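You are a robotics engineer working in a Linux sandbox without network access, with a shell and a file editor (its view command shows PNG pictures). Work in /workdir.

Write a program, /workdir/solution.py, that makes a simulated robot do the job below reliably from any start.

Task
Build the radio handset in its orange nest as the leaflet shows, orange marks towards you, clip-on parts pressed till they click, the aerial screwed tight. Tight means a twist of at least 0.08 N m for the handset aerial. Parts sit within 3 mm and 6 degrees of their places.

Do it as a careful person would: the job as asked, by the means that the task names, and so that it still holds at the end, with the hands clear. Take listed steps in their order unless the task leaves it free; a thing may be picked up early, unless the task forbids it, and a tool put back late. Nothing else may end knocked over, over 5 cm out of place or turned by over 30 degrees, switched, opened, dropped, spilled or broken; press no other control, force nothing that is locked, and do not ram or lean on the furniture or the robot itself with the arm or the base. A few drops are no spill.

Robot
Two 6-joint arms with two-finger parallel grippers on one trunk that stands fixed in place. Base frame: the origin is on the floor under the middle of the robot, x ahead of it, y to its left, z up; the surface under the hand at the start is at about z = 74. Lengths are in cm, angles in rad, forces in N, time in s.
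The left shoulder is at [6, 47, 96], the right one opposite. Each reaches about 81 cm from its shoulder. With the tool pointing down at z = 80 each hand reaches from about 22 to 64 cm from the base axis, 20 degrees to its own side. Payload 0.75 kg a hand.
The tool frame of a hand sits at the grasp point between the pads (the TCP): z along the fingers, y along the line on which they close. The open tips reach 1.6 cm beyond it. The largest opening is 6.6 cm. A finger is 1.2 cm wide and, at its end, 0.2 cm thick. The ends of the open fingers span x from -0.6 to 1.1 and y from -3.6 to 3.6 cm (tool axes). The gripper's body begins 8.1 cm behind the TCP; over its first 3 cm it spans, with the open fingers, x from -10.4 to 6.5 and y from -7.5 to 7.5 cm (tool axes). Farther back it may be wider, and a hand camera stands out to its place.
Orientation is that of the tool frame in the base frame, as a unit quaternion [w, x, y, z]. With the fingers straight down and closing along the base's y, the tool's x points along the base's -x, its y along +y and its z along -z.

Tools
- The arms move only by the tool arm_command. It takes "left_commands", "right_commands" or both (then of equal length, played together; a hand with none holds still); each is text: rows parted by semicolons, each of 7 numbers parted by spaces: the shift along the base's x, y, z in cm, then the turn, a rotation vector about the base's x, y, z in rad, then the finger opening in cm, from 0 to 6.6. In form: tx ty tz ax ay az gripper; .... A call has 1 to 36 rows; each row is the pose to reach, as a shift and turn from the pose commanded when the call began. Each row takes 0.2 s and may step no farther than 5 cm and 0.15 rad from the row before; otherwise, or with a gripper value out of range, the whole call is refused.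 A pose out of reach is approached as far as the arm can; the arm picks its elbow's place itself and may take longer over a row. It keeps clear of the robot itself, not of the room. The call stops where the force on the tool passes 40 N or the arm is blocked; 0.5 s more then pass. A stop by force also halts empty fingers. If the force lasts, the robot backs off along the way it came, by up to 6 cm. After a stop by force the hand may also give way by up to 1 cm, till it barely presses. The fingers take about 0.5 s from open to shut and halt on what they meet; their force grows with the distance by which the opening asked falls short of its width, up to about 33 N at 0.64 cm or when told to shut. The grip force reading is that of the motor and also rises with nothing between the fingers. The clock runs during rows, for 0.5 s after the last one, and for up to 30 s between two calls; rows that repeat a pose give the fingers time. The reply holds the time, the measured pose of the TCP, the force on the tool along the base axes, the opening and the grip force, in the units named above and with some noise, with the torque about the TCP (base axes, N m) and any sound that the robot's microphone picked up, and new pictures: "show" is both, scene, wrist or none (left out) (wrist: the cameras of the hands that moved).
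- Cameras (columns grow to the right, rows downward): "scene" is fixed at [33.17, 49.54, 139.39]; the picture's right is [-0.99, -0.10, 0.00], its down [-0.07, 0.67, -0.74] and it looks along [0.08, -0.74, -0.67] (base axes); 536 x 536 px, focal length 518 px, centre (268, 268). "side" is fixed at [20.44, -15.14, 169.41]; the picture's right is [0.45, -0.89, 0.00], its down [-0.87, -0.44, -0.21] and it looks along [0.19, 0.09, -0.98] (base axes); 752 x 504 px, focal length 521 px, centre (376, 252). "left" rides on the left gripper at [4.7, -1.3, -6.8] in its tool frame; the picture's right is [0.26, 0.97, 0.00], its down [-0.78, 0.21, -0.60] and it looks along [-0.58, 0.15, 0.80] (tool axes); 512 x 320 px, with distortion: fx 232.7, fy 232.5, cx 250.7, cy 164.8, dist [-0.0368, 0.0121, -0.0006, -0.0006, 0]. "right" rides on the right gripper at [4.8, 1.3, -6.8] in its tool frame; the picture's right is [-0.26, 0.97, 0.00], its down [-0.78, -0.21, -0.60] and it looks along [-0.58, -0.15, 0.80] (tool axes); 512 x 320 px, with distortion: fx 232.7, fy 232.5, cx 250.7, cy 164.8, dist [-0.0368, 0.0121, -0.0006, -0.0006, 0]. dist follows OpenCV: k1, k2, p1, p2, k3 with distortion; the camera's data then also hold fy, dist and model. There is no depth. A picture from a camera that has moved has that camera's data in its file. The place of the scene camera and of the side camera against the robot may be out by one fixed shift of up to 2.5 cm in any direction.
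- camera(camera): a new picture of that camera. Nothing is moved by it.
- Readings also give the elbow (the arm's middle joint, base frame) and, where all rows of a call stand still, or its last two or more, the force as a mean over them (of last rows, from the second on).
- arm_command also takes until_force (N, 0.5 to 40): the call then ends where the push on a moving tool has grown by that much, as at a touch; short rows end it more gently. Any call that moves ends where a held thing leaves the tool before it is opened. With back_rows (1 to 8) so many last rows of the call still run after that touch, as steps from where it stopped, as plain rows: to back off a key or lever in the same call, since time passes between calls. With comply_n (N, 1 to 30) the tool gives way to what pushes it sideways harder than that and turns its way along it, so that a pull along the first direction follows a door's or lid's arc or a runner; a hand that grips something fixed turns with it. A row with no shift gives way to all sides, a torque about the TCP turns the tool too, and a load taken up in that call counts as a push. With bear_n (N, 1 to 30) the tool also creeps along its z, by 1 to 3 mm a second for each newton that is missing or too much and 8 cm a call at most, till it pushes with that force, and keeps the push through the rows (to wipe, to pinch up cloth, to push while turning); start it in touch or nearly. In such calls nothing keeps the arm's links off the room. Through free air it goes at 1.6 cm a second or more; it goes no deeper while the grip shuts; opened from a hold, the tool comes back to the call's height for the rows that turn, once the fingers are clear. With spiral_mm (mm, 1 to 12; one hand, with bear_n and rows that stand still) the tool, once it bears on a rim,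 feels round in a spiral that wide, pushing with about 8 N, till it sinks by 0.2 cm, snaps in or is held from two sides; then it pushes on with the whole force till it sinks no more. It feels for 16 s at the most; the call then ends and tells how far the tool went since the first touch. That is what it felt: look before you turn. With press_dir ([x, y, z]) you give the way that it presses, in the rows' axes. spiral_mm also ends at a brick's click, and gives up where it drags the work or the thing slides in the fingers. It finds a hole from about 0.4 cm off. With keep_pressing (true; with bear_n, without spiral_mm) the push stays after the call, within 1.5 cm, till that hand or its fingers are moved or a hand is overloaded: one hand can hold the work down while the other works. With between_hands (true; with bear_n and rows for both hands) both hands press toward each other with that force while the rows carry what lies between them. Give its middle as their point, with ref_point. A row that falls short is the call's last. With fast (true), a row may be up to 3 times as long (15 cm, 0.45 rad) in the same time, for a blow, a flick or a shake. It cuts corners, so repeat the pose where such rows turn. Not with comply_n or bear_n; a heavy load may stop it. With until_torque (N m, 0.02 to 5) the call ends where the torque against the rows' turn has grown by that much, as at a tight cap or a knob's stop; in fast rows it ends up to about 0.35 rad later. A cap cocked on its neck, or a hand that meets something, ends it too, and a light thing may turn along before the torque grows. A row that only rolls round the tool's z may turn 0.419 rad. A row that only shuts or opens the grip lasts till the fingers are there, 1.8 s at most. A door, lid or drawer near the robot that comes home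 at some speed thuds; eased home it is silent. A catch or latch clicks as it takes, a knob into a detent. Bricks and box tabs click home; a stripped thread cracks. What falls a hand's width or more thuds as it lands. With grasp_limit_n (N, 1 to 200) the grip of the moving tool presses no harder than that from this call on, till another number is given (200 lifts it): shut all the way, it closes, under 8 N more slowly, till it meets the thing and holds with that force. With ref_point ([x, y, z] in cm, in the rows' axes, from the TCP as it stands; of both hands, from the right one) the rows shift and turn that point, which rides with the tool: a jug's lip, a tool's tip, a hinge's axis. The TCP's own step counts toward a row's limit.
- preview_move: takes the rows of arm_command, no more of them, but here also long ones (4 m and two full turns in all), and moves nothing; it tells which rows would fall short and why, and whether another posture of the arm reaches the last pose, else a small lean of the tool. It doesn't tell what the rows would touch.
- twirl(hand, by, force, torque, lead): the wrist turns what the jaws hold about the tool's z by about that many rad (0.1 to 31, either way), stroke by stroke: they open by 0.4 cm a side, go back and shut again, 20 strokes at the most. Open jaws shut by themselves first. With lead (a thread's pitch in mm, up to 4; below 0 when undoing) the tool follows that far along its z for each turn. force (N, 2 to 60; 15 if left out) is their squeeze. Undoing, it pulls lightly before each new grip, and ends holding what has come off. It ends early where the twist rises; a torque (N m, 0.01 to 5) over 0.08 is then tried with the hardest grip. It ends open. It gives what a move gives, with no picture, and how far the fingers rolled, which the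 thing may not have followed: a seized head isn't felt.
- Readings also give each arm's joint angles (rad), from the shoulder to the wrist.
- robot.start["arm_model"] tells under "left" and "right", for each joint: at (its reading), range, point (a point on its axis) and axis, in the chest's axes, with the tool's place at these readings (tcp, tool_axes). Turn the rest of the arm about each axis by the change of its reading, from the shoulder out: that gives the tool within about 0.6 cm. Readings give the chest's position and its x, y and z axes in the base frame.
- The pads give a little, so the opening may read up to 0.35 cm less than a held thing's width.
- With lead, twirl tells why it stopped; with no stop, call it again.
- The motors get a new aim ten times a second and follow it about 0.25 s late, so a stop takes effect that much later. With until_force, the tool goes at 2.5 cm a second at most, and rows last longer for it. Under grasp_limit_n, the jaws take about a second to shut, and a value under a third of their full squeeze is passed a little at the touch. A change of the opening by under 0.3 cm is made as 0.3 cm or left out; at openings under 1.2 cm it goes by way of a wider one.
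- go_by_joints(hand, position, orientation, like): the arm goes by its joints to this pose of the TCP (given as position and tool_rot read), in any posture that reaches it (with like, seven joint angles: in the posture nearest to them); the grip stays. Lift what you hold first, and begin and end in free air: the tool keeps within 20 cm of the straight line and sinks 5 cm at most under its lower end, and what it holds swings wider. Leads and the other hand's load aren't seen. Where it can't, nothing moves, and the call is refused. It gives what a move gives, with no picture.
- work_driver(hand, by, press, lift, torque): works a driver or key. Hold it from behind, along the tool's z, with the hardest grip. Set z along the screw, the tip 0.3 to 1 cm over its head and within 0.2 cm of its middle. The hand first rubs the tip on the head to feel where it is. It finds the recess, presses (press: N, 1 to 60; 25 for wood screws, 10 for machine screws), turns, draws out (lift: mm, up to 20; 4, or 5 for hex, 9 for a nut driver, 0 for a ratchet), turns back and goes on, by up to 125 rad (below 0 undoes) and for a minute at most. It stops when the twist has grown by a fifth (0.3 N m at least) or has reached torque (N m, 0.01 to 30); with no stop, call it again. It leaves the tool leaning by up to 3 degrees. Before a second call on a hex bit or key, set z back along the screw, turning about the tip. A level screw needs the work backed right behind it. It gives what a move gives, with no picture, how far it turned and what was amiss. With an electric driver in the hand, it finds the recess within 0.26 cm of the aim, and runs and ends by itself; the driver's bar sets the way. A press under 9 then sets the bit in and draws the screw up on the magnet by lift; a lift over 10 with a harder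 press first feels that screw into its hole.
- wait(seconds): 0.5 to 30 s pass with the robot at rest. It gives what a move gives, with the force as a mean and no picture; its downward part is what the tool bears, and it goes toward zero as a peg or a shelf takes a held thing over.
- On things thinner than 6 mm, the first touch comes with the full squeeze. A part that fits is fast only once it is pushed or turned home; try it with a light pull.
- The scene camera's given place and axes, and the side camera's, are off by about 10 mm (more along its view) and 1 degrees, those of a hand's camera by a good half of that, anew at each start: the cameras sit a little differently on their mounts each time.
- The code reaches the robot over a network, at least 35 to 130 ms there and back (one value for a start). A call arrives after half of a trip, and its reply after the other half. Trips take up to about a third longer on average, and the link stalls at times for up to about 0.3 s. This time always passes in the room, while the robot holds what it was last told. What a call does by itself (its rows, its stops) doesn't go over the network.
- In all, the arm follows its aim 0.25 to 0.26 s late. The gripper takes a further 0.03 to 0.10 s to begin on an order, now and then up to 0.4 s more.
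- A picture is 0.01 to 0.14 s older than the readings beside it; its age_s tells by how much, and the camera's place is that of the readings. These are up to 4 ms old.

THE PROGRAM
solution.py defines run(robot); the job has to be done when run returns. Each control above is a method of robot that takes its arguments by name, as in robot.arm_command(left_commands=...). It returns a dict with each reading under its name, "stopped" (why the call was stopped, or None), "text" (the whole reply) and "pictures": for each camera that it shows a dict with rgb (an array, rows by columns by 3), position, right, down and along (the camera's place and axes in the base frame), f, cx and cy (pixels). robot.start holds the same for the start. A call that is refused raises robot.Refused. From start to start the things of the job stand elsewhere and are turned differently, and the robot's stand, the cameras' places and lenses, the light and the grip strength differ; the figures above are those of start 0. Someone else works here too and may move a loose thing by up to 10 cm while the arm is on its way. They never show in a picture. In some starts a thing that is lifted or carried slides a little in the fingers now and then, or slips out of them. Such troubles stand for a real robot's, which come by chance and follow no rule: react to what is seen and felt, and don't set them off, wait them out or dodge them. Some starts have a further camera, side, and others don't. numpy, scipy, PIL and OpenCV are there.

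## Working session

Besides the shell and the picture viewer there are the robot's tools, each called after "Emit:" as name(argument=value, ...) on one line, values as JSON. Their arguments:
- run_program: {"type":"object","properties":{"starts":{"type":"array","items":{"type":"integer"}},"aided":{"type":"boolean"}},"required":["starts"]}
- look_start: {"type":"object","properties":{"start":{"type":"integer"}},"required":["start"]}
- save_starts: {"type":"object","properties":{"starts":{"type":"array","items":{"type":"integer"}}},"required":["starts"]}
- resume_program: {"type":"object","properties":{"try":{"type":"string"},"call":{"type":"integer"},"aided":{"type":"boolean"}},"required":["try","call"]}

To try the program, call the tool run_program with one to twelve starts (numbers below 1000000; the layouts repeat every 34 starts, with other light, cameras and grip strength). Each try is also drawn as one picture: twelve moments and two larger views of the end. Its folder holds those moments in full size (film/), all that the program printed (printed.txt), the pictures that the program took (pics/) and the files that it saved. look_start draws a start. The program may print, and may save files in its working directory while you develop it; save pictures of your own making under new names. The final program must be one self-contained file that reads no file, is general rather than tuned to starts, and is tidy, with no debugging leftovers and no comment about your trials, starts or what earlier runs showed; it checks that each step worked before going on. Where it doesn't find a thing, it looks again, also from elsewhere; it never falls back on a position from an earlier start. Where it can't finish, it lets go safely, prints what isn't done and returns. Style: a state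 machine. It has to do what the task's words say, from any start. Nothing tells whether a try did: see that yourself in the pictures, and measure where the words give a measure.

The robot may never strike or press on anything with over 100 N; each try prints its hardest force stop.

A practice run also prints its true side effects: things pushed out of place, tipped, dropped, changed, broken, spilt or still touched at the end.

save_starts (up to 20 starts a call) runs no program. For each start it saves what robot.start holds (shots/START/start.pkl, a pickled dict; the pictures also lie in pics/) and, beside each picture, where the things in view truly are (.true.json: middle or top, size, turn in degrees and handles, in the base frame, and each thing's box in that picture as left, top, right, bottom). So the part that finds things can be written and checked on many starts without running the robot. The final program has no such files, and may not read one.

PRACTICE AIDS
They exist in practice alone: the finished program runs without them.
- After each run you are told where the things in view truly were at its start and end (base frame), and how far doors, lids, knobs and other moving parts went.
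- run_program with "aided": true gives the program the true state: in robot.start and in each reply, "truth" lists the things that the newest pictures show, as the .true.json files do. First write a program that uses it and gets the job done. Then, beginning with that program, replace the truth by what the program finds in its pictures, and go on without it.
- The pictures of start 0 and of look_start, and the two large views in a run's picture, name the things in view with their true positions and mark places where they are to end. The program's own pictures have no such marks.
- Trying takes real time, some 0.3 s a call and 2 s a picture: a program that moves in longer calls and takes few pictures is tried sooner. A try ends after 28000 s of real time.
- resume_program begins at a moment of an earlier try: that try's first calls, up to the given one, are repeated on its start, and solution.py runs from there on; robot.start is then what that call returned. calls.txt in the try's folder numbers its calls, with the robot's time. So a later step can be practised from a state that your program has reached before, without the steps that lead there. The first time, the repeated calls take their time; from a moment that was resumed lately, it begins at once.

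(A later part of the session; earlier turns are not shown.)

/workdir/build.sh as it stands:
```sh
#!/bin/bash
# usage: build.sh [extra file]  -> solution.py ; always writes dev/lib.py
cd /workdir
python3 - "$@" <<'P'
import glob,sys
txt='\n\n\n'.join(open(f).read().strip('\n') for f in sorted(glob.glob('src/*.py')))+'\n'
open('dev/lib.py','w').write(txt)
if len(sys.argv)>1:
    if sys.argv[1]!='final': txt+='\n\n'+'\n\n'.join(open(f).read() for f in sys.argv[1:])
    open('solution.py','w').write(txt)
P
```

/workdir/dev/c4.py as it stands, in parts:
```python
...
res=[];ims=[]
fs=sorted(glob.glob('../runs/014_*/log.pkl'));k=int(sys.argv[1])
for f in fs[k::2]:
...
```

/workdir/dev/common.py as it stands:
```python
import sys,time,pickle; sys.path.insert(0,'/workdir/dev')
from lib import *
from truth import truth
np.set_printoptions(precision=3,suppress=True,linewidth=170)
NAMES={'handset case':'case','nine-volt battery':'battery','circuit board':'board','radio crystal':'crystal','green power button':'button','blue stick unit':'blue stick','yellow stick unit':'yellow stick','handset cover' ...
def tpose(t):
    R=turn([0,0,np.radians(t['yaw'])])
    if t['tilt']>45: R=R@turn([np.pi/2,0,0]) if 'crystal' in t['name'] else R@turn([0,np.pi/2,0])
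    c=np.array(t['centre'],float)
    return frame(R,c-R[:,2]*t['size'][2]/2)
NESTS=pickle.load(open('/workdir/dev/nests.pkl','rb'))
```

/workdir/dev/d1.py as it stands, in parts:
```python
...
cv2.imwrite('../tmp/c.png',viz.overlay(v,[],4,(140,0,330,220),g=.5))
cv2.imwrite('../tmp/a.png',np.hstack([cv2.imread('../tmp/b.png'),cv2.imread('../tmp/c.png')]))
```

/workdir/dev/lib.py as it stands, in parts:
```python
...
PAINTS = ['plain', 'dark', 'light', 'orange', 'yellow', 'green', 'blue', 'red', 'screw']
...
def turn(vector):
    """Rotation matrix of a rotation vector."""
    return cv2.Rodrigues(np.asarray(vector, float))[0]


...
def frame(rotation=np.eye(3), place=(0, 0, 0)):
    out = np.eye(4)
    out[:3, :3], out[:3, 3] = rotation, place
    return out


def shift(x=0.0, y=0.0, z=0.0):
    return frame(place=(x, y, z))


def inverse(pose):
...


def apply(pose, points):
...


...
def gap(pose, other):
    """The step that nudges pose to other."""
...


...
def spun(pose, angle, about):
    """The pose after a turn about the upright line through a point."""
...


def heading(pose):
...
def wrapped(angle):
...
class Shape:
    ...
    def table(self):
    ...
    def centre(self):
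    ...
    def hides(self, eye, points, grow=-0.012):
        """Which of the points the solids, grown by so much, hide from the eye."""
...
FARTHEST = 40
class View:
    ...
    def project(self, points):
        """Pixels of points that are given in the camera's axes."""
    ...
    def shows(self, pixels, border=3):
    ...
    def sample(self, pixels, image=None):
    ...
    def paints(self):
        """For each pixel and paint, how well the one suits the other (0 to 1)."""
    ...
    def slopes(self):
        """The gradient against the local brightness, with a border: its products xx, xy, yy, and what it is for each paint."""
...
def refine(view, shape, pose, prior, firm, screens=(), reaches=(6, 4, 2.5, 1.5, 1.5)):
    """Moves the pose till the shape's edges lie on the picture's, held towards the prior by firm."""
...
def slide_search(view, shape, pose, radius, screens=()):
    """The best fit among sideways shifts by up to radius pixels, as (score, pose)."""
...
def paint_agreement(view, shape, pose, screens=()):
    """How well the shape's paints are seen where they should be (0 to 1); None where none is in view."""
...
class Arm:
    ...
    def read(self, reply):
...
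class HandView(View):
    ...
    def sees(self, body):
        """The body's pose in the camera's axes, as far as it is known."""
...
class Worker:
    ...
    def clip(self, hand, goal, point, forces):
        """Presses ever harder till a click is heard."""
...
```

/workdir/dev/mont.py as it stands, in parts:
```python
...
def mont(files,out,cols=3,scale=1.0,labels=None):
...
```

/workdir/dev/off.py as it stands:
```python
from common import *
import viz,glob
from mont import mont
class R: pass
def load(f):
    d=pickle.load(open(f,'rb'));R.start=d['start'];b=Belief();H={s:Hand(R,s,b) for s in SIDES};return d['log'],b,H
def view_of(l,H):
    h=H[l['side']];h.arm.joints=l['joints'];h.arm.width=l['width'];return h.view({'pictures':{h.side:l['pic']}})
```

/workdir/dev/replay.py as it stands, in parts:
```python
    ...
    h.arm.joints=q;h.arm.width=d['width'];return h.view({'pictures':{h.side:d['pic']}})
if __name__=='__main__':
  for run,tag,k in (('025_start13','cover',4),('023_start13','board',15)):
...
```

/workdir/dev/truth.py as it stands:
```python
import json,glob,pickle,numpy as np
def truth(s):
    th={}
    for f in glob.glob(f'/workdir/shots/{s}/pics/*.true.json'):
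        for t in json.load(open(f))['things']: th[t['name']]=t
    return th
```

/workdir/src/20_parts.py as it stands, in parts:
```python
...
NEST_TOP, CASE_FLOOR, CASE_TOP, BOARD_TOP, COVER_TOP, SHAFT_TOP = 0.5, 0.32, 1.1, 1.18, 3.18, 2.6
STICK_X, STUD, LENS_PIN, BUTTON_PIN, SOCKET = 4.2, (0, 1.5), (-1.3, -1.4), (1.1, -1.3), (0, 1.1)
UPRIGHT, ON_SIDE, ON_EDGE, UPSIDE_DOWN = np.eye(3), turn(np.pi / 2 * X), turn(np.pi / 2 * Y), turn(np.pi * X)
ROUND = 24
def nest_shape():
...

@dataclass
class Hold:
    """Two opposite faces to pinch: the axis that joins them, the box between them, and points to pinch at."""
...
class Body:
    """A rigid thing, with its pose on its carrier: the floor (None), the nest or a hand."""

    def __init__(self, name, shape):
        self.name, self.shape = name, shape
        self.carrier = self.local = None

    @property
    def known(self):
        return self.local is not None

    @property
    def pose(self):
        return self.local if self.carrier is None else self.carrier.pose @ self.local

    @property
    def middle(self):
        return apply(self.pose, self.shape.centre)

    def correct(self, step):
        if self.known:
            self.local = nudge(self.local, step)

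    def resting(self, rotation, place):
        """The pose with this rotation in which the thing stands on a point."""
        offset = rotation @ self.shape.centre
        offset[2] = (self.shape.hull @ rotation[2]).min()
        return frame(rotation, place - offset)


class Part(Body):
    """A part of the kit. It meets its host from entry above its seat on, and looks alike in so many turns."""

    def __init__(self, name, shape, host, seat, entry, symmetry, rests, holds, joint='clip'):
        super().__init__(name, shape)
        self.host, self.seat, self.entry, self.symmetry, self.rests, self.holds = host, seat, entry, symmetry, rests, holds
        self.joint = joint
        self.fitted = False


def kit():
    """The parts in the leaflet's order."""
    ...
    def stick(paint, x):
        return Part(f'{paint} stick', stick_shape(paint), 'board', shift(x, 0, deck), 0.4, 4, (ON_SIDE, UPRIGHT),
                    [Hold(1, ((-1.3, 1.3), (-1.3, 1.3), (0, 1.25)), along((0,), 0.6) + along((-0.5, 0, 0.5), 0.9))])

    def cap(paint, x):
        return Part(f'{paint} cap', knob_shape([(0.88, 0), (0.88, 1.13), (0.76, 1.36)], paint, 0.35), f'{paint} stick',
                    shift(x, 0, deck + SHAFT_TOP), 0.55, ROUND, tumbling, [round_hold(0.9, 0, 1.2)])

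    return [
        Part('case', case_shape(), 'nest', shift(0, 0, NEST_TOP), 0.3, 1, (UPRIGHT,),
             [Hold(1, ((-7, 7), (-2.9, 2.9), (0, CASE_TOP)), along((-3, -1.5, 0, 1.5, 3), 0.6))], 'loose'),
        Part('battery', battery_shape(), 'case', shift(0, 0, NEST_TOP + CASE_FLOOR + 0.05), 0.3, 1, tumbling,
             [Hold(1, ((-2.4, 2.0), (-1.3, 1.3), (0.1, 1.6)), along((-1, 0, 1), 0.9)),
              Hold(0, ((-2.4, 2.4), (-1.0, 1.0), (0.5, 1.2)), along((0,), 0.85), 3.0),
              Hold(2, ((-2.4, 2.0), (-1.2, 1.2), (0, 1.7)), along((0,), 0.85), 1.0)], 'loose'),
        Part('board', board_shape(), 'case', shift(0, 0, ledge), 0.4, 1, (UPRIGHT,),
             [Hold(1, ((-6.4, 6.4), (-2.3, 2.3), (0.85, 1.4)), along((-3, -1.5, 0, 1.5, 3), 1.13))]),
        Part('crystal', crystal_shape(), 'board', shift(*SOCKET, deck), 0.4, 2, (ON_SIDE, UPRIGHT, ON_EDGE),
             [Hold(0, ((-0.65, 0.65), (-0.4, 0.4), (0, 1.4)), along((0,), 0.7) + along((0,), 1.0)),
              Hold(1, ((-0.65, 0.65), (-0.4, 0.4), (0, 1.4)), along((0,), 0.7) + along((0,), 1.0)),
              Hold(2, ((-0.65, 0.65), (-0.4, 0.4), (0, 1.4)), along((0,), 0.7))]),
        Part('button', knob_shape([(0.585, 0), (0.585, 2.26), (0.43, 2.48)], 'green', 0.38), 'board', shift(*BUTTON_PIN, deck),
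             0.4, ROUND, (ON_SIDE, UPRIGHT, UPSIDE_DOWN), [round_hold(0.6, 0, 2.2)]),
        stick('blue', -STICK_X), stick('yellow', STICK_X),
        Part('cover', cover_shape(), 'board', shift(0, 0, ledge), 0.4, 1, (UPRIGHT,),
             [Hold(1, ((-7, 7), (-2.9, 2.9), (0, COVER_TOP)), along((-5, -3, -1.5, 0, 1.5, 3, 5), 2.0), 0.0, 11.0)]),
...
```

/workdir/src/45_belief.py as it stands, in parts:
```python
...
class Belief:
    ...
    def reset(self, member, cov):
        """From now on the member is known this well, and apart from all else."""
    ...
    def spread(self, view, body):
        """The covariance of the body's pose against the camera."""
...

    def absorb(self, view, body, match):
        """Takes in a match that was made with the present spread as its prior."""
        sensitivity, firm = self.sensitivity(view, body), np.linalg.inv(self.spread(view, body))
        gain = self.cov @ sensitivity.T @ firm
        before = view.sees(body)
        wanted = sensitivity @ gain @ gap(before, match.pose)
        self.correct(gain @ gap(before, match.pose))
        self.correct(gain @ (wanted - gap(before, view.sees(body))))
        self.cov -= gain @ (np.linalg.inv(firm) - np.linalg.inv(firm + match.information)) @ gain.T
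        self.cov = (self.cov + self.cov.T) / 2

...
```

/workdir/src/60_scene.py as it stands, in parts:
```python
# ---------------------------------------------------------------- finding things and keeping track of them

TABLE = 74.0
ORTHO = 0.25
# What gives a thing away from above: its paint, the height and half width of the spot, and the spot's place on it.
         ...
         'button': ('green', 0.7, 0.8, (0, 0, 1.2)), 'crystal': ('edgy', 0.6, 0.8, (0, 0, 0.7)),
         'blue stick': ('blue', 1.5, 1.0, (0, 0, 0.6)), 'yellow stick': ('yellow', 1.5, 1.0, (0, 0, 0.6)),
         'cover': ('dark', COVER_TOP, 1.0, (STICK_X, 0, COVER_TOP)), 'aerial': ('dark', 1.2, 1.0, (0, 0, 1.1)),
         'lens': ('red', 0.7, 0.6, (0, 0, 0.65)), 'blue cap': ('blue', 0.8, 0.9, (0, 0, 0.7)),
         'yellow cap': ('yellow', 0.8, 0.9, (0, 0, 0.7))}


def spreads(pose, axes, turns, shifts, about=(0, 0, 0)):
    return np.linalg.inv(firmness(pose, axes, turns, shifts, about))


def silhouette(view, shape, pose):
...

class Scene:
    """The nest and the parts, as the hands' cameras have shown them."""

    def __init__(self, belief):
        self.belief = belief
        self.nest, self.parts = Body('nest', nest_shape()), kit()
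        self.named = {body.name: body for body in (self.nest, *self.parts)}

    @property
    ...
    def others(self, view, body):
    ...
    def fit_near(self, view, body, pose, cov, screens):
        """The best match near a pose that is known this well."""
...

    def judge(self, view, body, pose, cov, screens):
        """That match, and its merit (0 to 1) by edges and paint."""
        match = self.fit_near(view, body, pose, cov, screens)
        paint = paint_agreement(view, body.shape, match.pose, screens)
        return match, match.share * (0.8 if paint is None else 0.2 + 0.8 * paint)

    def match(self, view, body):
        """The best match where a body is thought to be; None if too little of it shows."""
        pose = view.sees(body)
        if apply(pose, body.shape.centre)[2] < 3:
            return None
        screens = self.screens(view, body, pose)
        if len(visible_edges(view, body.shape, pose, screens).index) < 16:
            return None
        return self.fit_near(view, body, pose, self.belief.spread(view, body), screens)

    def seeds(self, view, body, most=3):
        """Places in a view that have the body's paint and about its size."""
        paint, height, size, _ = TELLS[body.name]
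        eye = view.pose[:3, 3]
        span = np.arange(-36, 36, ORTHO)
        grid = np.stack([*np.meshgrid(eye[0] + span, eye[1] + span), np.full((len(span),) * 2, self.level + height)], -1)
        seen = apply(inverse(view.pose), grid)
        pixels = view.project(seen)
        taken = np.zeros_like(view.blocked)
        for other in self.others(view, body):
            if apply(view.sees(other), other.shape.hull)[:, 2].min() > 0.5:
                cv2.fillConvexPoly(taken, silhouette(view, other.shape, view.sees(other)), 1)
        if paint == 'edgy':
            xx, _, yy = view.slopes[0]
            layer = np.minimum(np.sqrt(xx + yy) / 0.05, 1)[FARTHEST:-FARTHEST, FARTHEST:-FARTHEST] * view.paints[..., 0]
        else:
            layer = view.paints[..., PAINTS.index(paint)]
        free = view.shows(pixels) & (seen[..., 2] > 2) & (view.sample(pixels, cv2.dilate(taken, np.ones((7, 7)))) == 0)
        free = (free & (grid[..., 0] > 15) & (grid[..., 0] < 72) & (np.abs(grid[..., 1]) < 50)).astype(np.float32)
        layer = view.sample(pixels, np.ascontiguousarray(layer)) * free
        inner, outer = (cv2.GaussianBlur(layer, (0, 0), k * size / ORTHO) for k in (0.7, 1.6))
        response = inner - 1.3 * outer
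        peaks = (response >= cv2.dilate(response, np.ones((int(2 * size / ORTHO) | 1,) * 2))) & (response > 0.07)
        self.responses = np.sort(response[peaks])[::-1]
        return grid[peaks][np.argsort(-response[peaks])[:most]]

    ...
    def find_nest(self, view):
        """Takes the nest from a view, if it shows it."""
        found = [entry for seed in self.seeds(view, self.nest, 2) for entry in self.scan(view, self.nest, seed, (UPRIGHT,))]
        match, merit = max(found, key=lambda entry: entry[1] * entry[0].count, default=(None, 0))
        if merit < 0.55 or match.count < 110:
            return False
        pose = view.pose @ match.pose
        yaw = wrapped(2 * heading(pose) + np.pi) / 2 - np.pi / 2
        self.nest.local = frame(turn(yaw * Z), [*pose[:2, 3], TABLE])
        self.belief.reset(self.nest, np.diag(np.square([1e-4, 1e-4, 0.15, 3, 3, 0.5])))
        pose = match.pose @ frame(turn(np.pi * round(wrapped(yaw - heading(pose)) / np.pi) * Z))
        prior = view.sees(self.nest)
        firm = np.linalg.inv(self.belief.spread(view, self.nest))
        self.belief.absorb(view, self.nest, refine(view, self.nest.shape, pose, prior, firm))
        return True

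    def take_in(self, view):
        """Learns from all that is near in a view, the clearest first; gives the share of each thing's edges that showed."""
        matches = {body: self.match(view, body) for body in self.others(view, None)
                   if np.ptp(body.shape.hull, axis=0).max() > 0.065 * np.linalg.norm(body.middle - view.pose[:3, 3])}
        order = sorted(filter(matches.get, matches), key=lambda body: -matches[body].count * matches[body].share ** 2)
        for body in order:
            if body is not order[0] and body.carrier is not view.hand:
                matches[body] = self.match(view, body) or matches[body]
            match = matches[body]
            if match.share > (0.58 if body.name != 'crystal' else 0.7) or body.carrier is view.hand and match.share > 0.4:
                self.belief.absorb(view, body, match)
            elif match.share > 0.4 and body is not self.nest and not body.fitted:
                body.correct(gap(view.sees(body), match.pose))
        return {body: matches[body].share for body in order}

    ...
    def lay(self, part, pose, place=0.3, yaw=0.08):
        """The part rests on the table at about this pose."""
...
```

```bash
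cd /workdir; python3 - <<'E'
p='src/60_scene.py';s=open(p).read()
a=s.index("    def seeds(self");b=s.index("    def take_in(self")
s=s[:a]+s[b:]
a=s.index("ORTHO = 0.25");b=s.index("def spreads(")
s=s[:a]+"\n\n"+s[b:]
a=s.index("@dataclass\nclass Sighting");b=s.index("class Scene:")
s=s[:a]+s[b:]
s=s.replace("finding things and keeping track of them","keeping track of things")
open(p,'w').write(s)
E
cat > src/65_find.py <<'E'
# ---------------------------------------------------------------- finding things

# What gives a thing away from above: its paint, the height and half width of the spot, and the spot's place on it.
TELLS = {'nest': ('orange', NEST_TOP, 4.4, (0, 0, NEST_TOP)), 'cover': ('dark', COVER_TOP, 1.0, (STICK_X, 0, COVER_TOP)),
         'case': ('dark', 0.8, 3.2, (0, 0, 0.8)), 'board': ('green', 1.2, 2.8, (0, 0, BOARD_TOP)),
         'battery': ('orange', 1.2, 1.6, (-0.2, 0, 0.85)), 'blue stick': ('blue', 1.5, 1.0, (0, 0, 0.6)),
         'yellow stick': ('yellow', 1.5, 1.0, (0, 0, 0.6)), 'aerial': ('dark', 1.2, 1.0, (0, 0, 1.1)),
         'blue cap': ('blue', 0.8, 0.9, (0, 0, 0.7)), 'yellow cap': ('yellow', 0.8, 0.9, (0, 0, 0.7)),
         'button': ('green', 0.7, 0.8, (0, 0, 1.2)), 'lens': ('red', 0.7, 0.6, (0, 0, 0.65)),
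         'crystal': ('edgy', 0.6, 0.7, (0, 0, 0.7))}


@dataclass
class Sighting:
    """A pose at which a thing may be, and how much speaks for it (0 to 1)."""
    pose: np.ndarray
    merit: float


class Finder:
    """Searches pictures for things, on a chart of the table."""

    CELL = 0.25
    CHART = np.stack(np.meshgrid(np.arange(16, 74, CELL), np.arange(-48, 48, CELL), [0.0]), -1)[:, :, 0]

    def __init__(self, scene):
        self.scene = scene

    def region(self, centre, radius):
        """The cells within a radius of a point, on the table in front of the leaflet."""
        x, y = self.CHART[..., 0], self.CHART[..., 1]
        near = (np.hypot(x - centre[0], y - centre[1]) < radius) & (x > 19) & (y > -43)
        return near & (x < self.scene.nest.middle[0] + 18) if self.scene.nest.known else near

    def sharpness(self, view, height, body=None, step=1):
        """The chart's pixels in a view, and how sharply it shows each cell; nil where known things but body are in the way."""
        seen = apply(inverse(view.pose), self.CHART[::step, ::step] + (self.scene.level + height) * Z)
        pixels, taken = view.project(seen), np.zeros_like(view.blocked)
        for other in self.scene.others(view, body):
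            if apply(view.sees(other), other.shape.hull)[:, 2].min() > 0.5:
                cv2.fillConvexPoly(taken, silhouette(view, other.shape, view.sees(other)), 1)
        free = view.shows(pixels) & (seen[..., 2] > 2) & (view.sample(pixels, cv2.dilate(taken, np.ones((7, 7)))) == 0)
        return pixels, (free * np.minimum(25 / np.linalg.norm(seen, axis=-1), 1.6) ** 4).astype(np.float32)

    def seeds(self, views, body, region, most, base=0.0):
        """Places that have the body's paint and about its size in all views that show them."""
        paint, height, size, _ = TELLS[body.name]
        total = weight = 0
        for view in views:
            if paint == 'edgy':
                xx, _, yy = view.slopes[0]
                layer = np.minimum(np.sqrt(xx + yy) / 0.05, 1)[FARTHEST:-FARTHEST, FARTHEST:-FARTHEST] * view.paints[..., 0]
            else:
                layer = np.ascontiguousarray(view.paints[..., PAINTS.index(paint)])
            pixels, sharp = self.sharpness(view, base + height, body)
            total, weight = total + sharp * view.sample(pixels, layer), weight + sharp
        inner, outer = (cv2.GaussianBlur(total / (weight + 0.05), (0, 0), k * size / self.CELL) for k in (0.7, 1.6))
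        response = inner - 1.3 * outer
        peaks = (response >= cv2.dilate(response, np.ones((int(2 * size / self.CELL) | 1,) * 2))) & region
        peaks &= response > max(0.05, 0.3 * response[peaks].max(initial=0))
        self.responses = np.sort(response[peaks])[::-1][:most]
        return self.CHART[peaks][np.argsort(-response[peaks])[:most]] + (self.scene.level + base + height) * Z

    def judge(self, view, body, pose, screens, place=0.25):
        """The best match of a thing that rests at about this pose in the camera's axes, and its merit by edges and paint."""
        cov = spreads(pose, view.pose[:3, :3].T, (0.025, 0.025, 0.1), (place, place, 0.2), body.shape.centre)
        if not self.scene.nest.known:
            cov += self.scene.belief.hand_spread(view, pose)
        match = self.scene.fit_near(view, body, pose, cov, screens)
        paint = paint_agreement(view, body.shape, match.pose, screens)
        return match, match.share * (0.8 if paint is None else 0.2 + 0.8 * paint)

    def scan(self, view, body, seed, base=0.0):
        """The best matches of a body that rests in any of its ways with its tell at about the seed."""
        _, _, size, spot = TELLS[body.name]
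        scale, floor = view.focal[0] / np.linalg.norm(seed - view.pose[:3, 3]), (self.scene.level + base) * Z
        back, tried = inverse(view.pose), []
        screens = self.scene.screens(view, body, back @ body.resting(np.eye(3), seed * [1, 1, 0] + floor))
        for rest in body.rests:
            radius = np.linalg.norm(((body.shape.hull - spot) @ rest.T)[:, :2], axis=1).max()
            turns = body.symmetry if abs(rest[2, 2]) > 0.9 else 1
            count = 1 if turns == ROUND else max(3, int(np.ceil(max(16, 1.3 * radius * scale) / turns)))
            for k in range(count):
                pose = body.resting(turn(2 * np.pi * k / count / turns * Z) @ rest, floor)
                pose = shift(*(seed - apply(pose, spot))[:2]) @ pose
                score, pose = slide_search(view, body.shape, back @ pose, 0.9 * size * scale + 3, screens)
                tried.append((score + 0.3 * (paint_agreement(view, body.shape, pose, screens) or 0), pose))
        tried.sort(key=lambda entry: -entry[0])
        poses = [pose for score, pose in tried[:4] if score > tried[0][0] - 0.15]
        return sorted((self.judge(view, body, pose, screens) for pose in poses), key=lambda entry: -entry[1])

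    def clearest(self, views, body, pose):
        """The views that show a body at this pose, the clearest first, each with its weight and what stands in front."""
        shown = []
        for view in views:
            seen = inverse(view.pose) @ pose
            corners = apply(seen, body.shape.hull)
            if corners[:, 2].min() > 2 and view.shows(view.project(corners)).any():
                screens = self.scene.screens(view, body, seen)
                free = view.shows(view.project(corners))
                for screen, place in screens:
                    free &= ~screen.hides(inverse(place)[:3, 3], apply(inverse(place), corners))
                weight = free.mean() ** 2 * (25 / max(np.linalg.norm(corners.mean(axis=0)), 15)) ** 3
                shown += [(weight, view, screens)] if weight > 0.05 else []
        return sorted(shown, key=lambda entry: -entry[0])

    def weigh(self, views, body, pose):
        """What the clearest views make of a body at about this pose."""
        shown = self.clearest(views, body, pose)[:4]
        judged = [(weight, view, *self.judge(view, body, inverse(view.pose) @ pose, screens, 0.35)) for weight, view, screens in shown]
        if not judged:
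            return Sighting(pose, 0.0)
        _, view, match, _ = max(judged, key=lambda entry: entry[0] * entry[3] ** 4)
        return Sighting(view.pose @ match.pose, sum(entry[0] * entry[3] for entry in judged) / (sum(entry[0] for entry in judged) + 0.05))

    def sighting(self, views, body, seed, base=0.0):
        """The best account of what lies at a seed; a half turn of each is weighed too."""
        upright = body.resting(np.eye(3), seed * [1, 1, 0] + (self.scene.level + base) * Z)
        found = [(merit, view.pose @ match.pose) for _, view, _ in self.clearest(views, body, upright)[:2]
                 for match, merit in self.scan(view, body, seed, base)[:3]]
        poses = []
        for merit, pose in sorted(found, key=lambda entry: -entry[0]):
            for pose in (pose, spun(pose, np.pi, apply(pose, body.shape.centre))):
                if merit > 0.25 and len(poses) < 6 and not any(body.alike(pose, other) for other in poses):
                    poses.append(pose)
        return max((self.weigh(views, body, pose) for pose in poses), key=lambda sighting: sighting.merit, default=Sighting(upright, 0.0))

    def find(self, views, part, region, base=0.0):
        """The likeliest pose of a part within the region."""
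        best = Sighting(np.eye(4), 0.0)
        for seed in self.seeds(views, part, region, 5, base):
            best = max(best, self.sighting(views, part, seed, base), key=lambda sighting: sighting.merit)
            self.log.append((seed, best.merit))
            if best.merit > 0.7:
                break
        return best

    def find_nest(self, view):
        """Takes the nest from a view, if it shows it."""
        nest, belief = self.scene.nest, self.scene.belief
        found = [entry for seed in self.seeds([view], nest, self.region((46, 0), 40), 2) for entry in self.scan(view, nest, seed)]
        match, merit = max(found, key=lambda entry: entry[1] * entry[0].count, default=(None, 0))
        if merit < 0.55 or match.count < 110:
            return
        pose = view.pose @ match.pose
        yaw = wrapped(2 * heading(pose) + np.pi) / 2 - np.pi / 2
        nest.local = frame(turn(yaw * Z), [*pose[:2, 3], TABLE])
        belief.reset(nest, np.diag(np.square([1e-4, 1e-4, 0.15, 3, 3, 0.5])))
        pose = match.pose @ frame(turn(np.pi * round(wrapped(yaw - heading(pose)) / np.pi) * Z))
        belief.absorb(view, nest, refine(view, nest.shape, pose, view.sees(nest), np.linalg.inv(belief.spread(view, nest))))
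E
python3 - <<'E'
p='/workdir/src/60_scene.py';s=open(p).read()
a=s.index("    def judge(self");b=s.index("    def match(self")
s=s[:a]+s[b:]
s=s.replace("Body('nest', nest_shape())","Body('nest', nest_shape(), 2, (UPRIGHT,))")
open(p,'w').write(s)
p='/workdir/src/45_belief.py';s=open(p).read()
s=s.replace('''    def absorb(self''','''    def hand_spread(self, view, pose):
        """The covariance, against the camera, that the arm alone gives to a fixed thing seen at this pose."""
        sensitivity, slot = view.hand.calibration.sensitivity(view.joints, view.pose @ pose), self.slots[view.hand.calibration]
        return sensitivity @ self.cov[slot, slot] @ sensitivity.T

    def absorb(self''')
open(p,'w').write(s)
p='/workdir/src/20_parts.py';s=open(p).read()
s=s.replace('''    """A rigid thing, with its pose on its carrier: the floor (None), the nest or a hand."""

    def __init__(self, name, shape):
        self.name, self.shape = name, shape
        self.carrier = self.local = None
''','''    """A rigid thing that looks alike in so many turns, with its pose on its carrier: the floor (None), the nest or a hand."""

    def __init__(self, name, shape, symmetry, rests):
        self.name, self.shape, self.symmetry, self.rests = name, shape, symmetry, rests
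        self.carrier = self.local = None
        self.fitted = False
''')
s=s.replace('''    def resting(self''','''    def turns(self, count=None):
        """The changes of pose that leave the thing as it was."""
        turns = [frame(turn(angle * Z)) for angle in np.linspace(0, 2 * np.pi, count or self.symmetry, endpoint=False)]
        if self.name == 'crystal':
            turns += [shift(z=2 * self.shape.centre[2]) @ frame(UPSIDE_DOWN) @ pose for pose in turns]
        return np.array(turns)

    def nearest(self, pose, like):
        """Of the poses that are the same as this one, that which is turned least from like."""
        poses = pose @ self.turns(360 if self.symmetry == ROUND else None)
        return poses[np.einsum('nij,ij->n', poses[:, :3, :3], like[:3, :3]).argmax()]

    def alike(self, pose, other):
        step = gap(self.nearest(pose, other), other)
        return np.linalg.norm(step[:3]) < 0.2 and np.linalg.norm(step[3:]) < 0.8

    def resting(self''')
s=s.replace('''    """A part of the kit. It meets its host from entry above its seat on, and looks alike in so many turns."""''','''    """A part of the kit. It meets its host from entry above its seat on; its joint is loose, a clip or a thread."""''')
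s=s.replace('''        super().__init__(name, shape)
        self.host, self.seat, self.entry, self.symmetry, self.rests, self.holds = host, seat, entry, symmetry, rests, holds
        self.joint = joint
        self.fitted = False
''','''        super().__init__(name, shape, symmetry, rests)
        self.host, self.seat, self.entry, self.holds, self.joint = host, seat, entry, holds, joint
''')
s=s.replace("(ON_SIDE, UPRIGHT, ON_EDGE),","(ON_SIDE, UPRIGHT),")
open(p,'w').write(s)
E
./build.sh; cat > dev/c6.py <<'E'
from off import *
res=[]
fs=sorted(glob.glob('../runs/014_*/log.pkl'));k=int(sys.argv[1])
for f in fs[k::2]:
    s=int(f.split('start')[1].split('/')[0]);log,b,H=load(f);sc=Scene(b);F=Finder(sc);t=time.time();T={NAMES[n]:v for n,v in truth(s).items() if n in NAMES};V=[]
    for l in log:
        v=view_of(l,H);V.append(v);sc.take_in(v) if sc.nest.known else F.find_nest(v)
    off=sc.nest.pose[:3,3]-[*NESTS[s][:2],74];out=[];t0=time.time()-t
    for n in list(TELLS)[1:]:
        p=sc.named[n];F.log=[];t1=time.time();r=F.find(V,p,F.region(sc.nest.middle,40))
        err=apply(r.pose,p.shape.centre)-off-T[n]['centre'];TP=tpose(T[n]);rot=np.linalg.norm(gap(p.nearest(r.pose,TP),TP)[:3])
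        if r.merit>.3: sc.lay(p,r.pose)
        d=[np.linalg.norm((sd-off-T[n]['centre'])[:2]) for sd,m in F.log]
        res.append(dict(s=s,name=n,merit=r.merit,err=err,rot=rot,resp=F.responses,d=d,log=F.log,t=time.time()-t1,pose=r.pose))
    print(s,'%.0fs %.0fs'%(t0,time.time()-t),flush=True)
    pickle.dump(res,open(f'../tmp/c6_{k}.pkl','wb'))
E
cat > dev/c7.py <<'E'
from common import *
res=sum([pickle.load(open(f'../tmp/c6_{k}.pkl','rb')) for k in (0,1)],[]);ss=sorted({r['s'] for r in res});print(ss)
for n in list(TELLS)[1:]:
    R_=sorted([r for r in res if r['name']==n],key=lambda r:r['s'])
    print('%-12s'%n,' '.join('%2d%s'%(99*r['merit'],'X' if np.linalg.norm(r['err'][:2])>1.5 else 'r' if r['rot']>.3 else ' ') for r in R_),'| err %.2f %.2f'%(np.median([np.linalg.norm(r['err'][:2]) for r in R_]),max(np.linalg.norm(r['err'][:2]) for r in R_)),'t %.1f'%np.mean([r['t'] for r in R_]),'seeds',[len(r['d']) for r in R_])
for r in res:
    if np.linalg.norm(r['err'][:2])>1.5 or r['merit']<.4: print(r['s'],r['name'],r['resp'].round(2),np.round(r['d'],1),[round(float(m),2) for _,m in r['log']])
E
cd dev; export OPENBLAS_NUM_THREADS=1; (python3 c6.py 0 > ../tmp/l0 2>&1 &  python3 c6.py 1 > ../tmp/l1 2>&1; wait); cat ../tmp/l0 ../tmp/l1 | tail -20; python3 c7.py
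```

```text
0 4s 49s
13 4s 45s
21 3s 42s
28 5s 44s
30 4s 43s
5 3s 45s
10 4s 47s
16 5s 47s
24 4s 40s
3 3s 42s
32 3s 45s
8 3s 48s
[0, 3, 5, 8, 10, 13, 16, 21, 24, 28, 30, 32]
cover        55  79  77  77X 85  85  79  83  86  77  85   0X | err 0.36 74.70 t 4.5 seeds [5, 1, 1, 1, 2, 1, 1, 1, 2, 1, 1, 5]
case         57  64  60  70X 16X 68  65  67  64  60  70  66  | err 0.37 52.26 t 10.0 seeds [5, 3, 3, 1, 5, 3, 3, 1, 5, 5, 1, 5]
board        49  66  57  65X 60  69  58  73  61  56  60  51  | err 0.35 1.99 t 3.4 seeds [1, 3, 1, 2, 1, 1, 1, 1, 1, 1, 1, 1]
battery      67  80  80  76X 79  76r 84r 86   0X 79r 82  77r | err 0.29 42.90 t 2.3 seeds [1, 1, 1, 1, 1, 1, 1, 1, 0, 1, 1, 1]
blue stick   62  67  64  62X 62  64  59  60  80  76  66  61  | err 0.33 2.46 t 2.9 seeds [2, 2, 2, 2, 2, 2, 2, 1, 2, 1, 2, 2]
yellow stick 57  69  56  67X 46  71  61  69r 17X 51  66  62  | err 0.29 9.02 t 2.5 seeds [2, 2, 2, 2, 2, 1, 2, 1, 1, 2, 2, 2]
aerial       31X 86  78  83X 78  87  83  45X 86  88  89  84  | err 0.37 40.80 t 3.4 seeds [5, 1, 1, 1, 1, 1, 1, 5, 1, 1, 1, 1]
blue cap     89  91  75  87X 77  93  87   0X 90  90  88  88  | err 0.32 66.81 t 2.3 seeds [1, 1, 1, 1, 1, 1, 1, 0, 1, 1, 1, 1]
yellow cap   91  94  79  71X 71   0X 81  93  92  83  93  86  | err 0.37 43.89 t 2.3 seeds [1, 1, 1, 1, 1, 0, 1, 1, 1, 1, 1, 1]
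button       71  77r 67  72X 55r 71r 78r 80  78r 62r 63r 69r | err 0.29 2.00 t 1.7 seeds [1, 1, 1, 1, 1, 1, 1, 1, 1, 1, 1, 1]
lens         79  87  83  54X 64  86  84  86  84  75  75  83  | err 0.26 2.18 t 2.4 seeds [1, 1, 1, 1, 1, 1, 1, 1, 1, 1, 1, 1]
crystal      54X 41X 50X 56X 23X 36X 41X 40X 26X 47X 44X 35X | err 18.06 56.13 t 3.2 seeds [5, 5, 5, 5, 5, 5, 5, 5, 5, 5, 5, 5]
0 aerial [0.23 0.14 0.13 0.13 0.13] [32.8 15.6 25.3 18.4 20. ] [0.0, 0.0, 0.32, 0.32, 0.32]
0 crystal [0.26 0.24 0.21 0.2  0.19] [28.3 20.1 13.7  9.9 22.4] [0.23, 0.23, 0.53, 0.55, 0.55]
13 yellow cap [] [] []
13 crystal [0.23 0.22 0.21 0.2  0.19] [11.5 15.5 13.3 11.5 10.2] [0.37, 0.37, 0.37, 0.37, 0.37]
21 aerial [0.21 0.18 0.18 0.15 0.13] [30.5 40.9 33.  32.8 31.8] [0.42, 0.46, 0.46, 0.46, 0.46]
21 blue cap [] [] []
21 crystal [0.27 0.27 0.22 0.19 0.17] [42.2 32.8 22.4 33.4 37.9] [0.3, 0.3, 0.39, 0.39, 0.41]
28 crystal [0.23 0.23 0.21 0.21 0.19] [13.8 12.9  7.9 26.4 16.1] [0.0, 0.0, 0.48, 0.48, 0.48]
30 crystal [0.18 0.18 0.17 0.17 0.17] [55.5  5.1  9.8 12.  45.5] [0.0, 0.44, 0.44, 0.44, 0.44]
5 crystal [0.27 0.23 0.21 0.19 0.19] [43.1 47.  52.8 15.5 49.5] [0.51, 0.51, 0.51, 0.51, 0.51]
10 case [0.34 0.2  0.15 0.11 0.11] [ 4.7 36.6 53.5  6.1 38.7] [0.0, 0.0, 0.17, 0.17, 0.17]
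10 crystal [0.27 0.26 0.24 0.2  0.2 ] [24.4 28.3 10.1 30.2 32.3] [0.24, 0.24, 0.24, 0.24, 0.24]
16 crystal [0.23 0.22 0.2  0.18 0.18] [46.1 17.9 15.8 18.8 45.3] [0.35, 0.35, 0.37, 0.42, 0.42]
24 battery [] [] []
24 yellow stick [0.38] [8.4] [0.17]
24 crystal [0.22 0.19 0.19 0.18 0.17] [18.3 17.1 20.3 15.7 22.1] [0.25, 0.26, 0.26, 0.26, 0.26]
3 crystal [0.21 0.19 0.19 0.19 0.19] [16.8 55.  55.5 13.6 50.5] [0.29, 0.42, 0.42, 0.42, 0.42]
32 cover [0.36 0.29 0.25 0.18 0.15] [ 9.4 31.2  4.1 15.6 38.3] [0.0, 0.0, 0.0, 0.0, 0.0]
32 crystal [0.21 0.2  0.2  0.2  0.19] [29.2 23.1 27.3 29.4 31.4] [0.35, 0.36, 0.36, 0.36, 0.36]
8 cover [0.35 0.32 0.2  0.14 0.14] [6.3] [0.79]
8 case [0.24 0.17 0.11 0.11 0.08] [5.2] [0.71]
8 board [0.26 0.08] [ 3.6 25.8] [0.66, 0.66]
8 battery [0.4] [2.] [0.78]
8 blue stick [0.38 0.34] [ 3.3 24.5] [0.63, 0.63]
8 yellow stick [0.37 0.35] [23.6  1.1] [0.14, 0.68]
8 aerial [0.38 0.18 0.12 0.12] [2.3] [0.85]
8 blue cap [0.41] [2.2] [0.88]
8 yellow cap [0.41] [2.1] [0.72]
8 button [0.34] [1.7] [0.73]
8 lens [0.36] [2.1] [0.55]
8 crystal [0.24 0.2  0.19 0.19 0.19] [53.5 25.2 16.4 11.6 27.5] [0.4, 0.4, 0.57, 0.57, 0.57]
```

```bash
cd /workdir/dev; export OPENBLAS_NUM_THREADS=1; python3 - <<'E'
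import pickle
N=pickle.load(open('nests.pkl','rb'));print(N[8]);N[8]=(46.8,7.0,N[8][2]);pickle.dump(N,open('nests.pkl','wb'))
E
cat > c8.py <<'E'
from off import *
def chart(F,V,h=.6,body=None):
    tot=w=e=0
    for v in V:
        px,sh=F.sharpness(v,h,body);xx,_,yy=v.slopes[0];lay=np.minimum(np.sqrt(xx+yy)/0.05,1)[FARTHEST:-FARTHEST,FARTHEST:-FARTHEST]*v.paints[...,0]
        tot=tot+sh[...,None]*v.sample(px);w=w+sh;e=e+sh*v.sample(px,lay)
    f=lambda a:cv2.resize(np.ascontiguousarray(np.swapaxes(a,0,1)[::-1,::-1]),None,fx=1.6,fy=1.6)
    return f((np.clip(tot/(w[...,None]+.02)/1.15,0,1)**.7*255).astype('u1')[...,::-1]),f(cv2.cvtColor((e/(w+.05)*255).astype('u1'),cv2.COLOR_GRAY2BGR))
def mark(im,p,col): cv2.circle(im,(int((48-p[1])*6.4),int((74-p[0])*6.4)),9,col,1)
if __name__=='__main__':
  res=sum([pickle.load(open(f'../tmp/c6_{k}.pkl','rb')) for k in (0,1)],[]);ims=[]
  for s in map(int,sys.argv[1:]):
    log,b,H=load(f'../runs/014_start{s}/log.pkl');sc=Scene(b);F=Finder(sc);V=[];T={NAMES[n]:v for n,v in truth(s).items() if n in NAMES}
    for l in log:
        v=view_of(l,H);V.append(v);sc.take_in(v) if sc.nest.known else F.find_nest(v)
    a,_=chart(F,V);off=sc.nest.pose[:3,3]-[*NESTS[s][:2],74]
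    for r in res:
        if r['s']==s and r['merit']>.45 and r['name']!='crystal': sc.lay(sc.named[r['name']],r['pose'])
    _,e=chart(F,V);mark(e,off+T['crystal']['centre'],(0,255,0));ims+=[a,e]
  mont(ims,'../tmp/a.png',2)
E
python3 c8.py 0 21 24
```

```text
(46.82199478149414, 5.103969573974609, -90.26459503173828)
```

View /workdir/tmp/a.png

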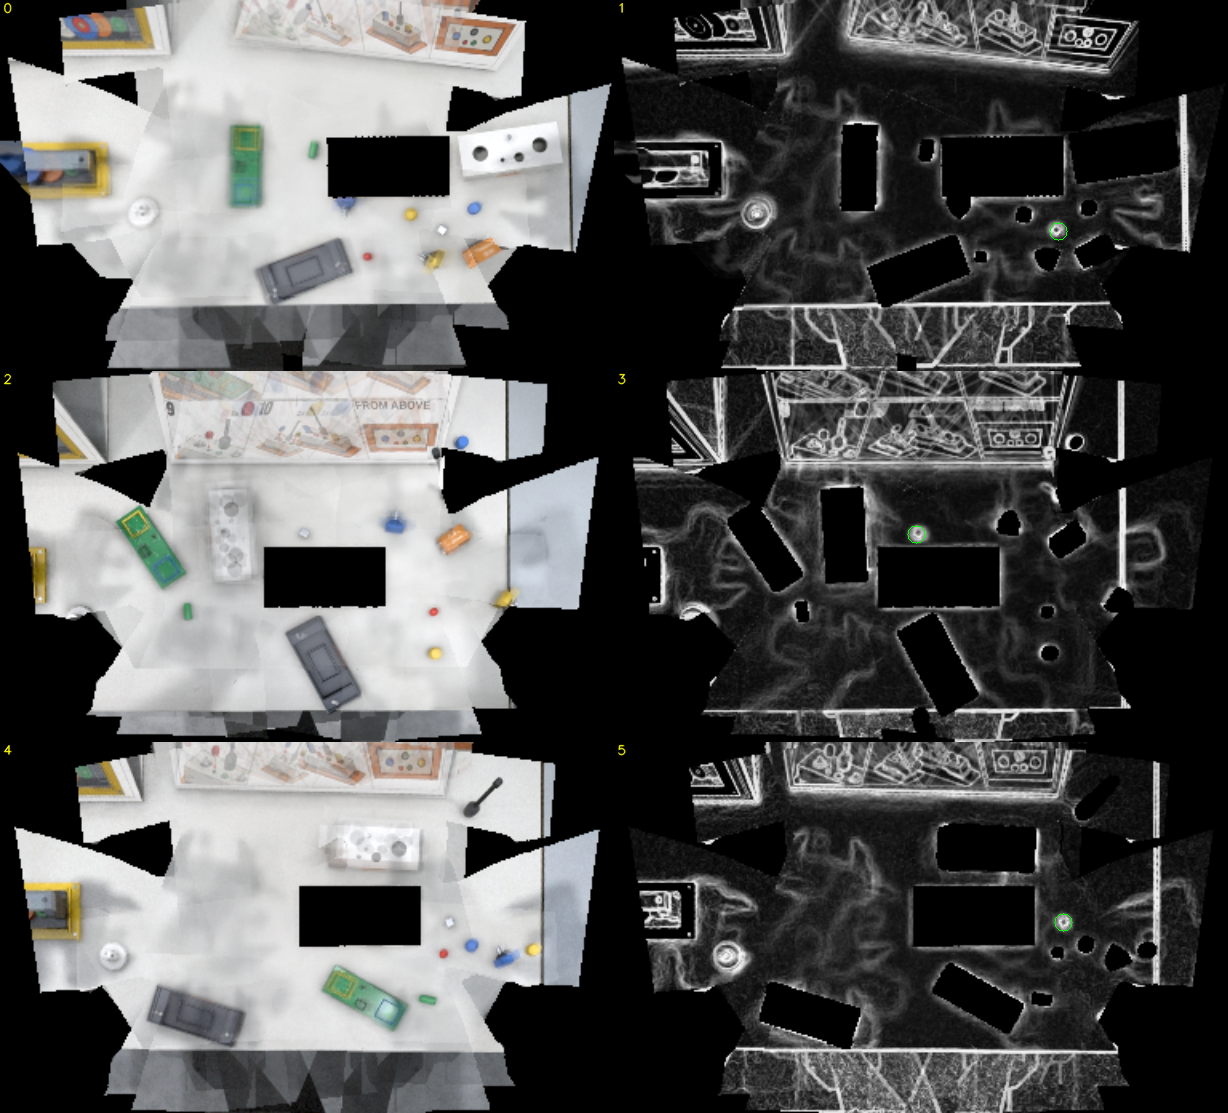

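```bash
cd /workdir/dev; export OPENBLAS_NUM_THREADS=1; cat > /tmp/a.py <<'E'
import sys; sys.path.insert(0,'/workdir/dev')
from common import *
P=[];other={}
for s in range(34):
    T=truth(s);N=np.array(NESTS[s][:2]);L=T.get('handset leaflet')
    Q=np.array([np.array(T[n]['centre'][:2])-N for n in NAMES if n in T]);P.append(Q)
    for n,t in T.items():
        if n not in NAMES and 'leaflet' not in n: other.setdefault(n,[]).append(np.r_[np.array(t['centre'][:2])-N,t['centre'][2]+t['size'][2]/2-74,t['size'][0]])
    if L:
        R=turn(np.radians(L['yaw'])*Z)[:2,:2];c=np.array(L['centre'][:2])-N;loc=(Q-c)@R
        far=[(NAMES[n][:8],*l.round().astype(int).tolist()) for n,l in zip([n for n in NAMES if n in T],loc) if l[1]>-16]
        print(s,len(Q),c.round(1),L['yaw'],L['size'] if s<3 else '',L['tilt'] if s<3 else '',far)
P=np.vstack(P);print(P.min(0),P.max(0),np.percentile(np.linalg.norm(P,axis=1),[50,90,99,100]))
for n,v in other.items():
    v=np.array(v)
    if abs(np.median(v[:,1]))<52: print(n,len(v),v.min(0).round(1),v.max(0).round(1))
E
python3 /tmp/a.py
```

```text
1 12 [30.1  1.1] -98.0 [42.0, 19.3, 26.5] 0 []
11 12 [28.8  7.4] -85.0   []
13 12 [30.7  4. ] -100.0   [('blue sti', 17, -15)]
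14 12 [26.1 -4. ] -89.0   [('aerial', 12, -13)]
17 12 [29.   7.5] -91.0   []
21 12 [27.2  3.2] -90.0   [('aerial', 23, -15), ('blue cap', 24, -7)]
24 12 [29.   7.9] -91.0   [('aerial', 25, -12)]
25 12 [31.1 -5.8] -93.0   []
28 12 [24.9  1. ] -87.0   [('yellow c', 0, -15)]
[-19.847 -30.422] [20.584 33.242] [18.073 26.563 31.063 36.445]
new white gear 32 [-6.8 38.   2.2  4.2] [-5.8 38.8  2.2  4.2]
green gear 10 [ 0.2 48.4  3.2  2.5] [ 0.6 49.   3.2  2.5]
```

```bash
cd /workdir
python3 - <<'E'
p='/workdir/src/65_find.py';s=open(p).read()
a=s.index("        inner, outer = (cv2");b=s.index("        peaks = (response")
s=s[:a]+'''        inner, outer = (cv2.GaussianBlur(total / (weight + 0.05), (0, 0), k * size / self.CELL) for k in (0.7, 1.6))
        response = inner - 1.3 * outer
        if paint == 'edgy':
            response = inner - 0.8 * cv2.dilate(inner, cv2.circle(np.zeros((19, 19), np.uint8), (9, 9), 9, 1))
'''+s[b:]
a=s.index("    def region(self");b=s.index("    def sharpness(")
s=s[:a]+'''    def region(self, centre=(46, 0), radius=60):
        """The cells within a radius of a point, on the bench round the nest."""
        near = np.linalg.norm(self.CHART[..., :2] - centre[:2], axis=-1) < radius
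        if self.scene.nest.known:
            x, y, _ = np.moveaxis(self.CHART - self.scene.nest.middle, -1, 0)
            near &= (x > -21) & (x < 24) & (y > -33) & (y < 35.5)
        return near

'''+s[b:]
s=s.replace("self.region((46, 0), 40), 2)","self.region(radius=32), 2)")
s=s.replace("np.arange(16, 74, CELL), np.arange(-48, 48, CELL)","np.arange(16, 80, CELL), np.arange(-50, 48, CELL)")
open(p,'w').write(s)
p='/workdir/src/20_parts.py';s=open(p).read()
s=s.replace("0.3, 1, tumbling,\n             [Hold(1, ((-2.4","0.3, 1, (UPRIGHT, ON_SIDE),\n             [Hold(1, ((-2.4")
open(p,'w').write(s)
E
./build.sh; cd dev; sed -i 's/F.region(sc.nest.middle,40)/F.region()/' c6.py; sed -i 's/(74-p\[0\])/(80-p[0])/' c8.py; export OPENBLAS_NUM_THREADS=1; (python3 c6.py 0 > ../tmp/l0 2>&1 &  python3 c6.py 1 > ../tmp/l1 2>&1; wait); grep -A5 Trace ../tmp/l0 ../tmp/l1 | tail; python3 c7.py
```

```text
[0, 3, 5, 8, 10, 13, 16, 21, 24, 28, 30, 32]
cover        55  79  77  77  85  85  79  83  86  77  85   0X | err 0.32 74.70 t 6.7 seeds [5, 1, 1, 1, 2, 1, 1, 1, 2, 1, 1, 5]
case         57  64  60  70   0X 68  65  67  64  60  70  66  | err 0.37 64.89 t 11.7 seeds [2, 2, 1, 1, 3, 3, 2, 1, 5, 5, 1, 3]
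board        49  66  57  65  60  69  58  73  61  56  60  51  | err 0.30 0.61 t 4.6 seeds [1, 3, 1, 2, 1, 1, 1, 1, 1, 1, 1, 1]
battery      67  80  80  75  79  72  81  86  33X 77  82  71r | err 0.28 41.53 t 4.2 seeds [5, 1, 1, 1, 1, 1, 1, 1, 5, 1, 1, 1]
blue stick   62  67  64  62  62  64  59  60  80  76  66  61  | err 0.33 0.62 t 3.9 seeds [2, 2, 2, 2, 2, 2, 2, 2, 2, 1, 2, 2]
yellow stick 57  69  56  67  46  71  61  69r 17X 51  66  62  | err 0.25 9.02 t 3.6 seeds [3, 2, 2, 2, 2, 1, 2, 1, 2, 2, 2, 3]
aerial       31X 86  78  83  78  87  83  42X 86  88  89  84  | err 0.37 31.51 t 4.2 seeds [5, 1, 1, 1, 1, 1, 1, 5, 1, 1, 1, 1]
blue cap     89  91  75  87  77  93  87  91  90  90  88  88  | err 0.31 0.66 t 3.0 seeds [1, 1, 1, 1, 1, 1, 1, 1, 1, 1, 1, 1]
yellow cap   91  94  79  71r 71   0X 81  93  92  83  93  86  | err 0.35 43.89 t 3.0 seeds [1, 1, 1, 1, 1, 1, 1, 1, 1, 1, 1, 1]
button       71  77r 67  72r 55r 71r 78r 80  78r 62r 63r 69r | err 0.25 0.50 t 2.4 seeds [1, 1, 1, 1, 1, 1, 1, 1, 1, 1, 1, 1]
lens         79  87  83  54r 64  86  84  86  84  75  75  83  | err 0.26 0.48 t 3.4 seeds [1, 1, 1, 1, 1, 1, 1, 1, 1, 1, 1, 1]
crystal      54X 61  52X 56X 43r 61r 56  60r 60  47X 58  64  | err 0.43 18.94 t 7.0 seeds [5, 5, 5, 5, 5, 5, 5, 5, 5, 5, 5, 5]
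0 aerial [0.17 0.14 0.13 0.13 0.13] [11.9 15.6 25.3 18.4 20. ] [0.0, 0.0, 0.32, 0.32, 0.32]
0 crystal [0.49 0.31 0.28 0.27 0.25] [ 0.4  9.9 31.  22.6 13.6] [0.53, 0.55, 0.55, 0.55, 0.55]
13 yellow cap [0.16] [34.5] [0.0]
21 aerial [0.25 0.23 0.21 0.18 0.15] [ 6.9 54.3 30.5 33.  32.8] [0.37, 0.39, 0.42, 0.42, 0.42]
28 crystal [0.32 0.31 0.31 0.29 0.28] [ 7.9 26.  10.1 26.4 13.9] [0.48, 0.48, 0.48, 0.48, 0.48]
5 crystal [0.43 0.31 0.3  0.27 0.25] [ 0.6 22.9 42.6 15.5 18.4] [0.49, 0.49, 0.49, 0.49, 0.53]
10 case [0.34 0.11 0.11] [ 4.7  6.1 38.7] [0.0, 0.0, 0.0]
24 battery [0.14 0.12 0.09 0.07 0.06] [44.3 40.2 50.8 43.5 41.4] [0.21, 0.34, 0.34, 0.34, 0.34]
24 yellow stick [0.38 0.15] [ 8.4 41.8] [0.17, 0.17]
32 cover [0.36 0.29 0.25 0.18 0.15] [ 9.4 31.2  4.1 15.6 38.3] [0.0, 0.0, 0.0, 0.0, 0.0]
8 crystal [0.53 0.42 0.23 0.22 0.19] [ 0.2 16.5 48.7 54.6 16.8] [0.51, 0.57, 0.57, 0.57, 0.57]
```

```bash
cd /workdir/dev; export OPENBLAS_NUM_THREADS=1; python3 - <<'E'
s=open('c8.py').read()
s=s.replace("ims+=[a,e]","ims+=[a[60:370,60:],e[60:370,60:]]")
open('c8.py','w').write(s)
E
python3 c8.py 8 28 32 10
```

```text
(no output)
```

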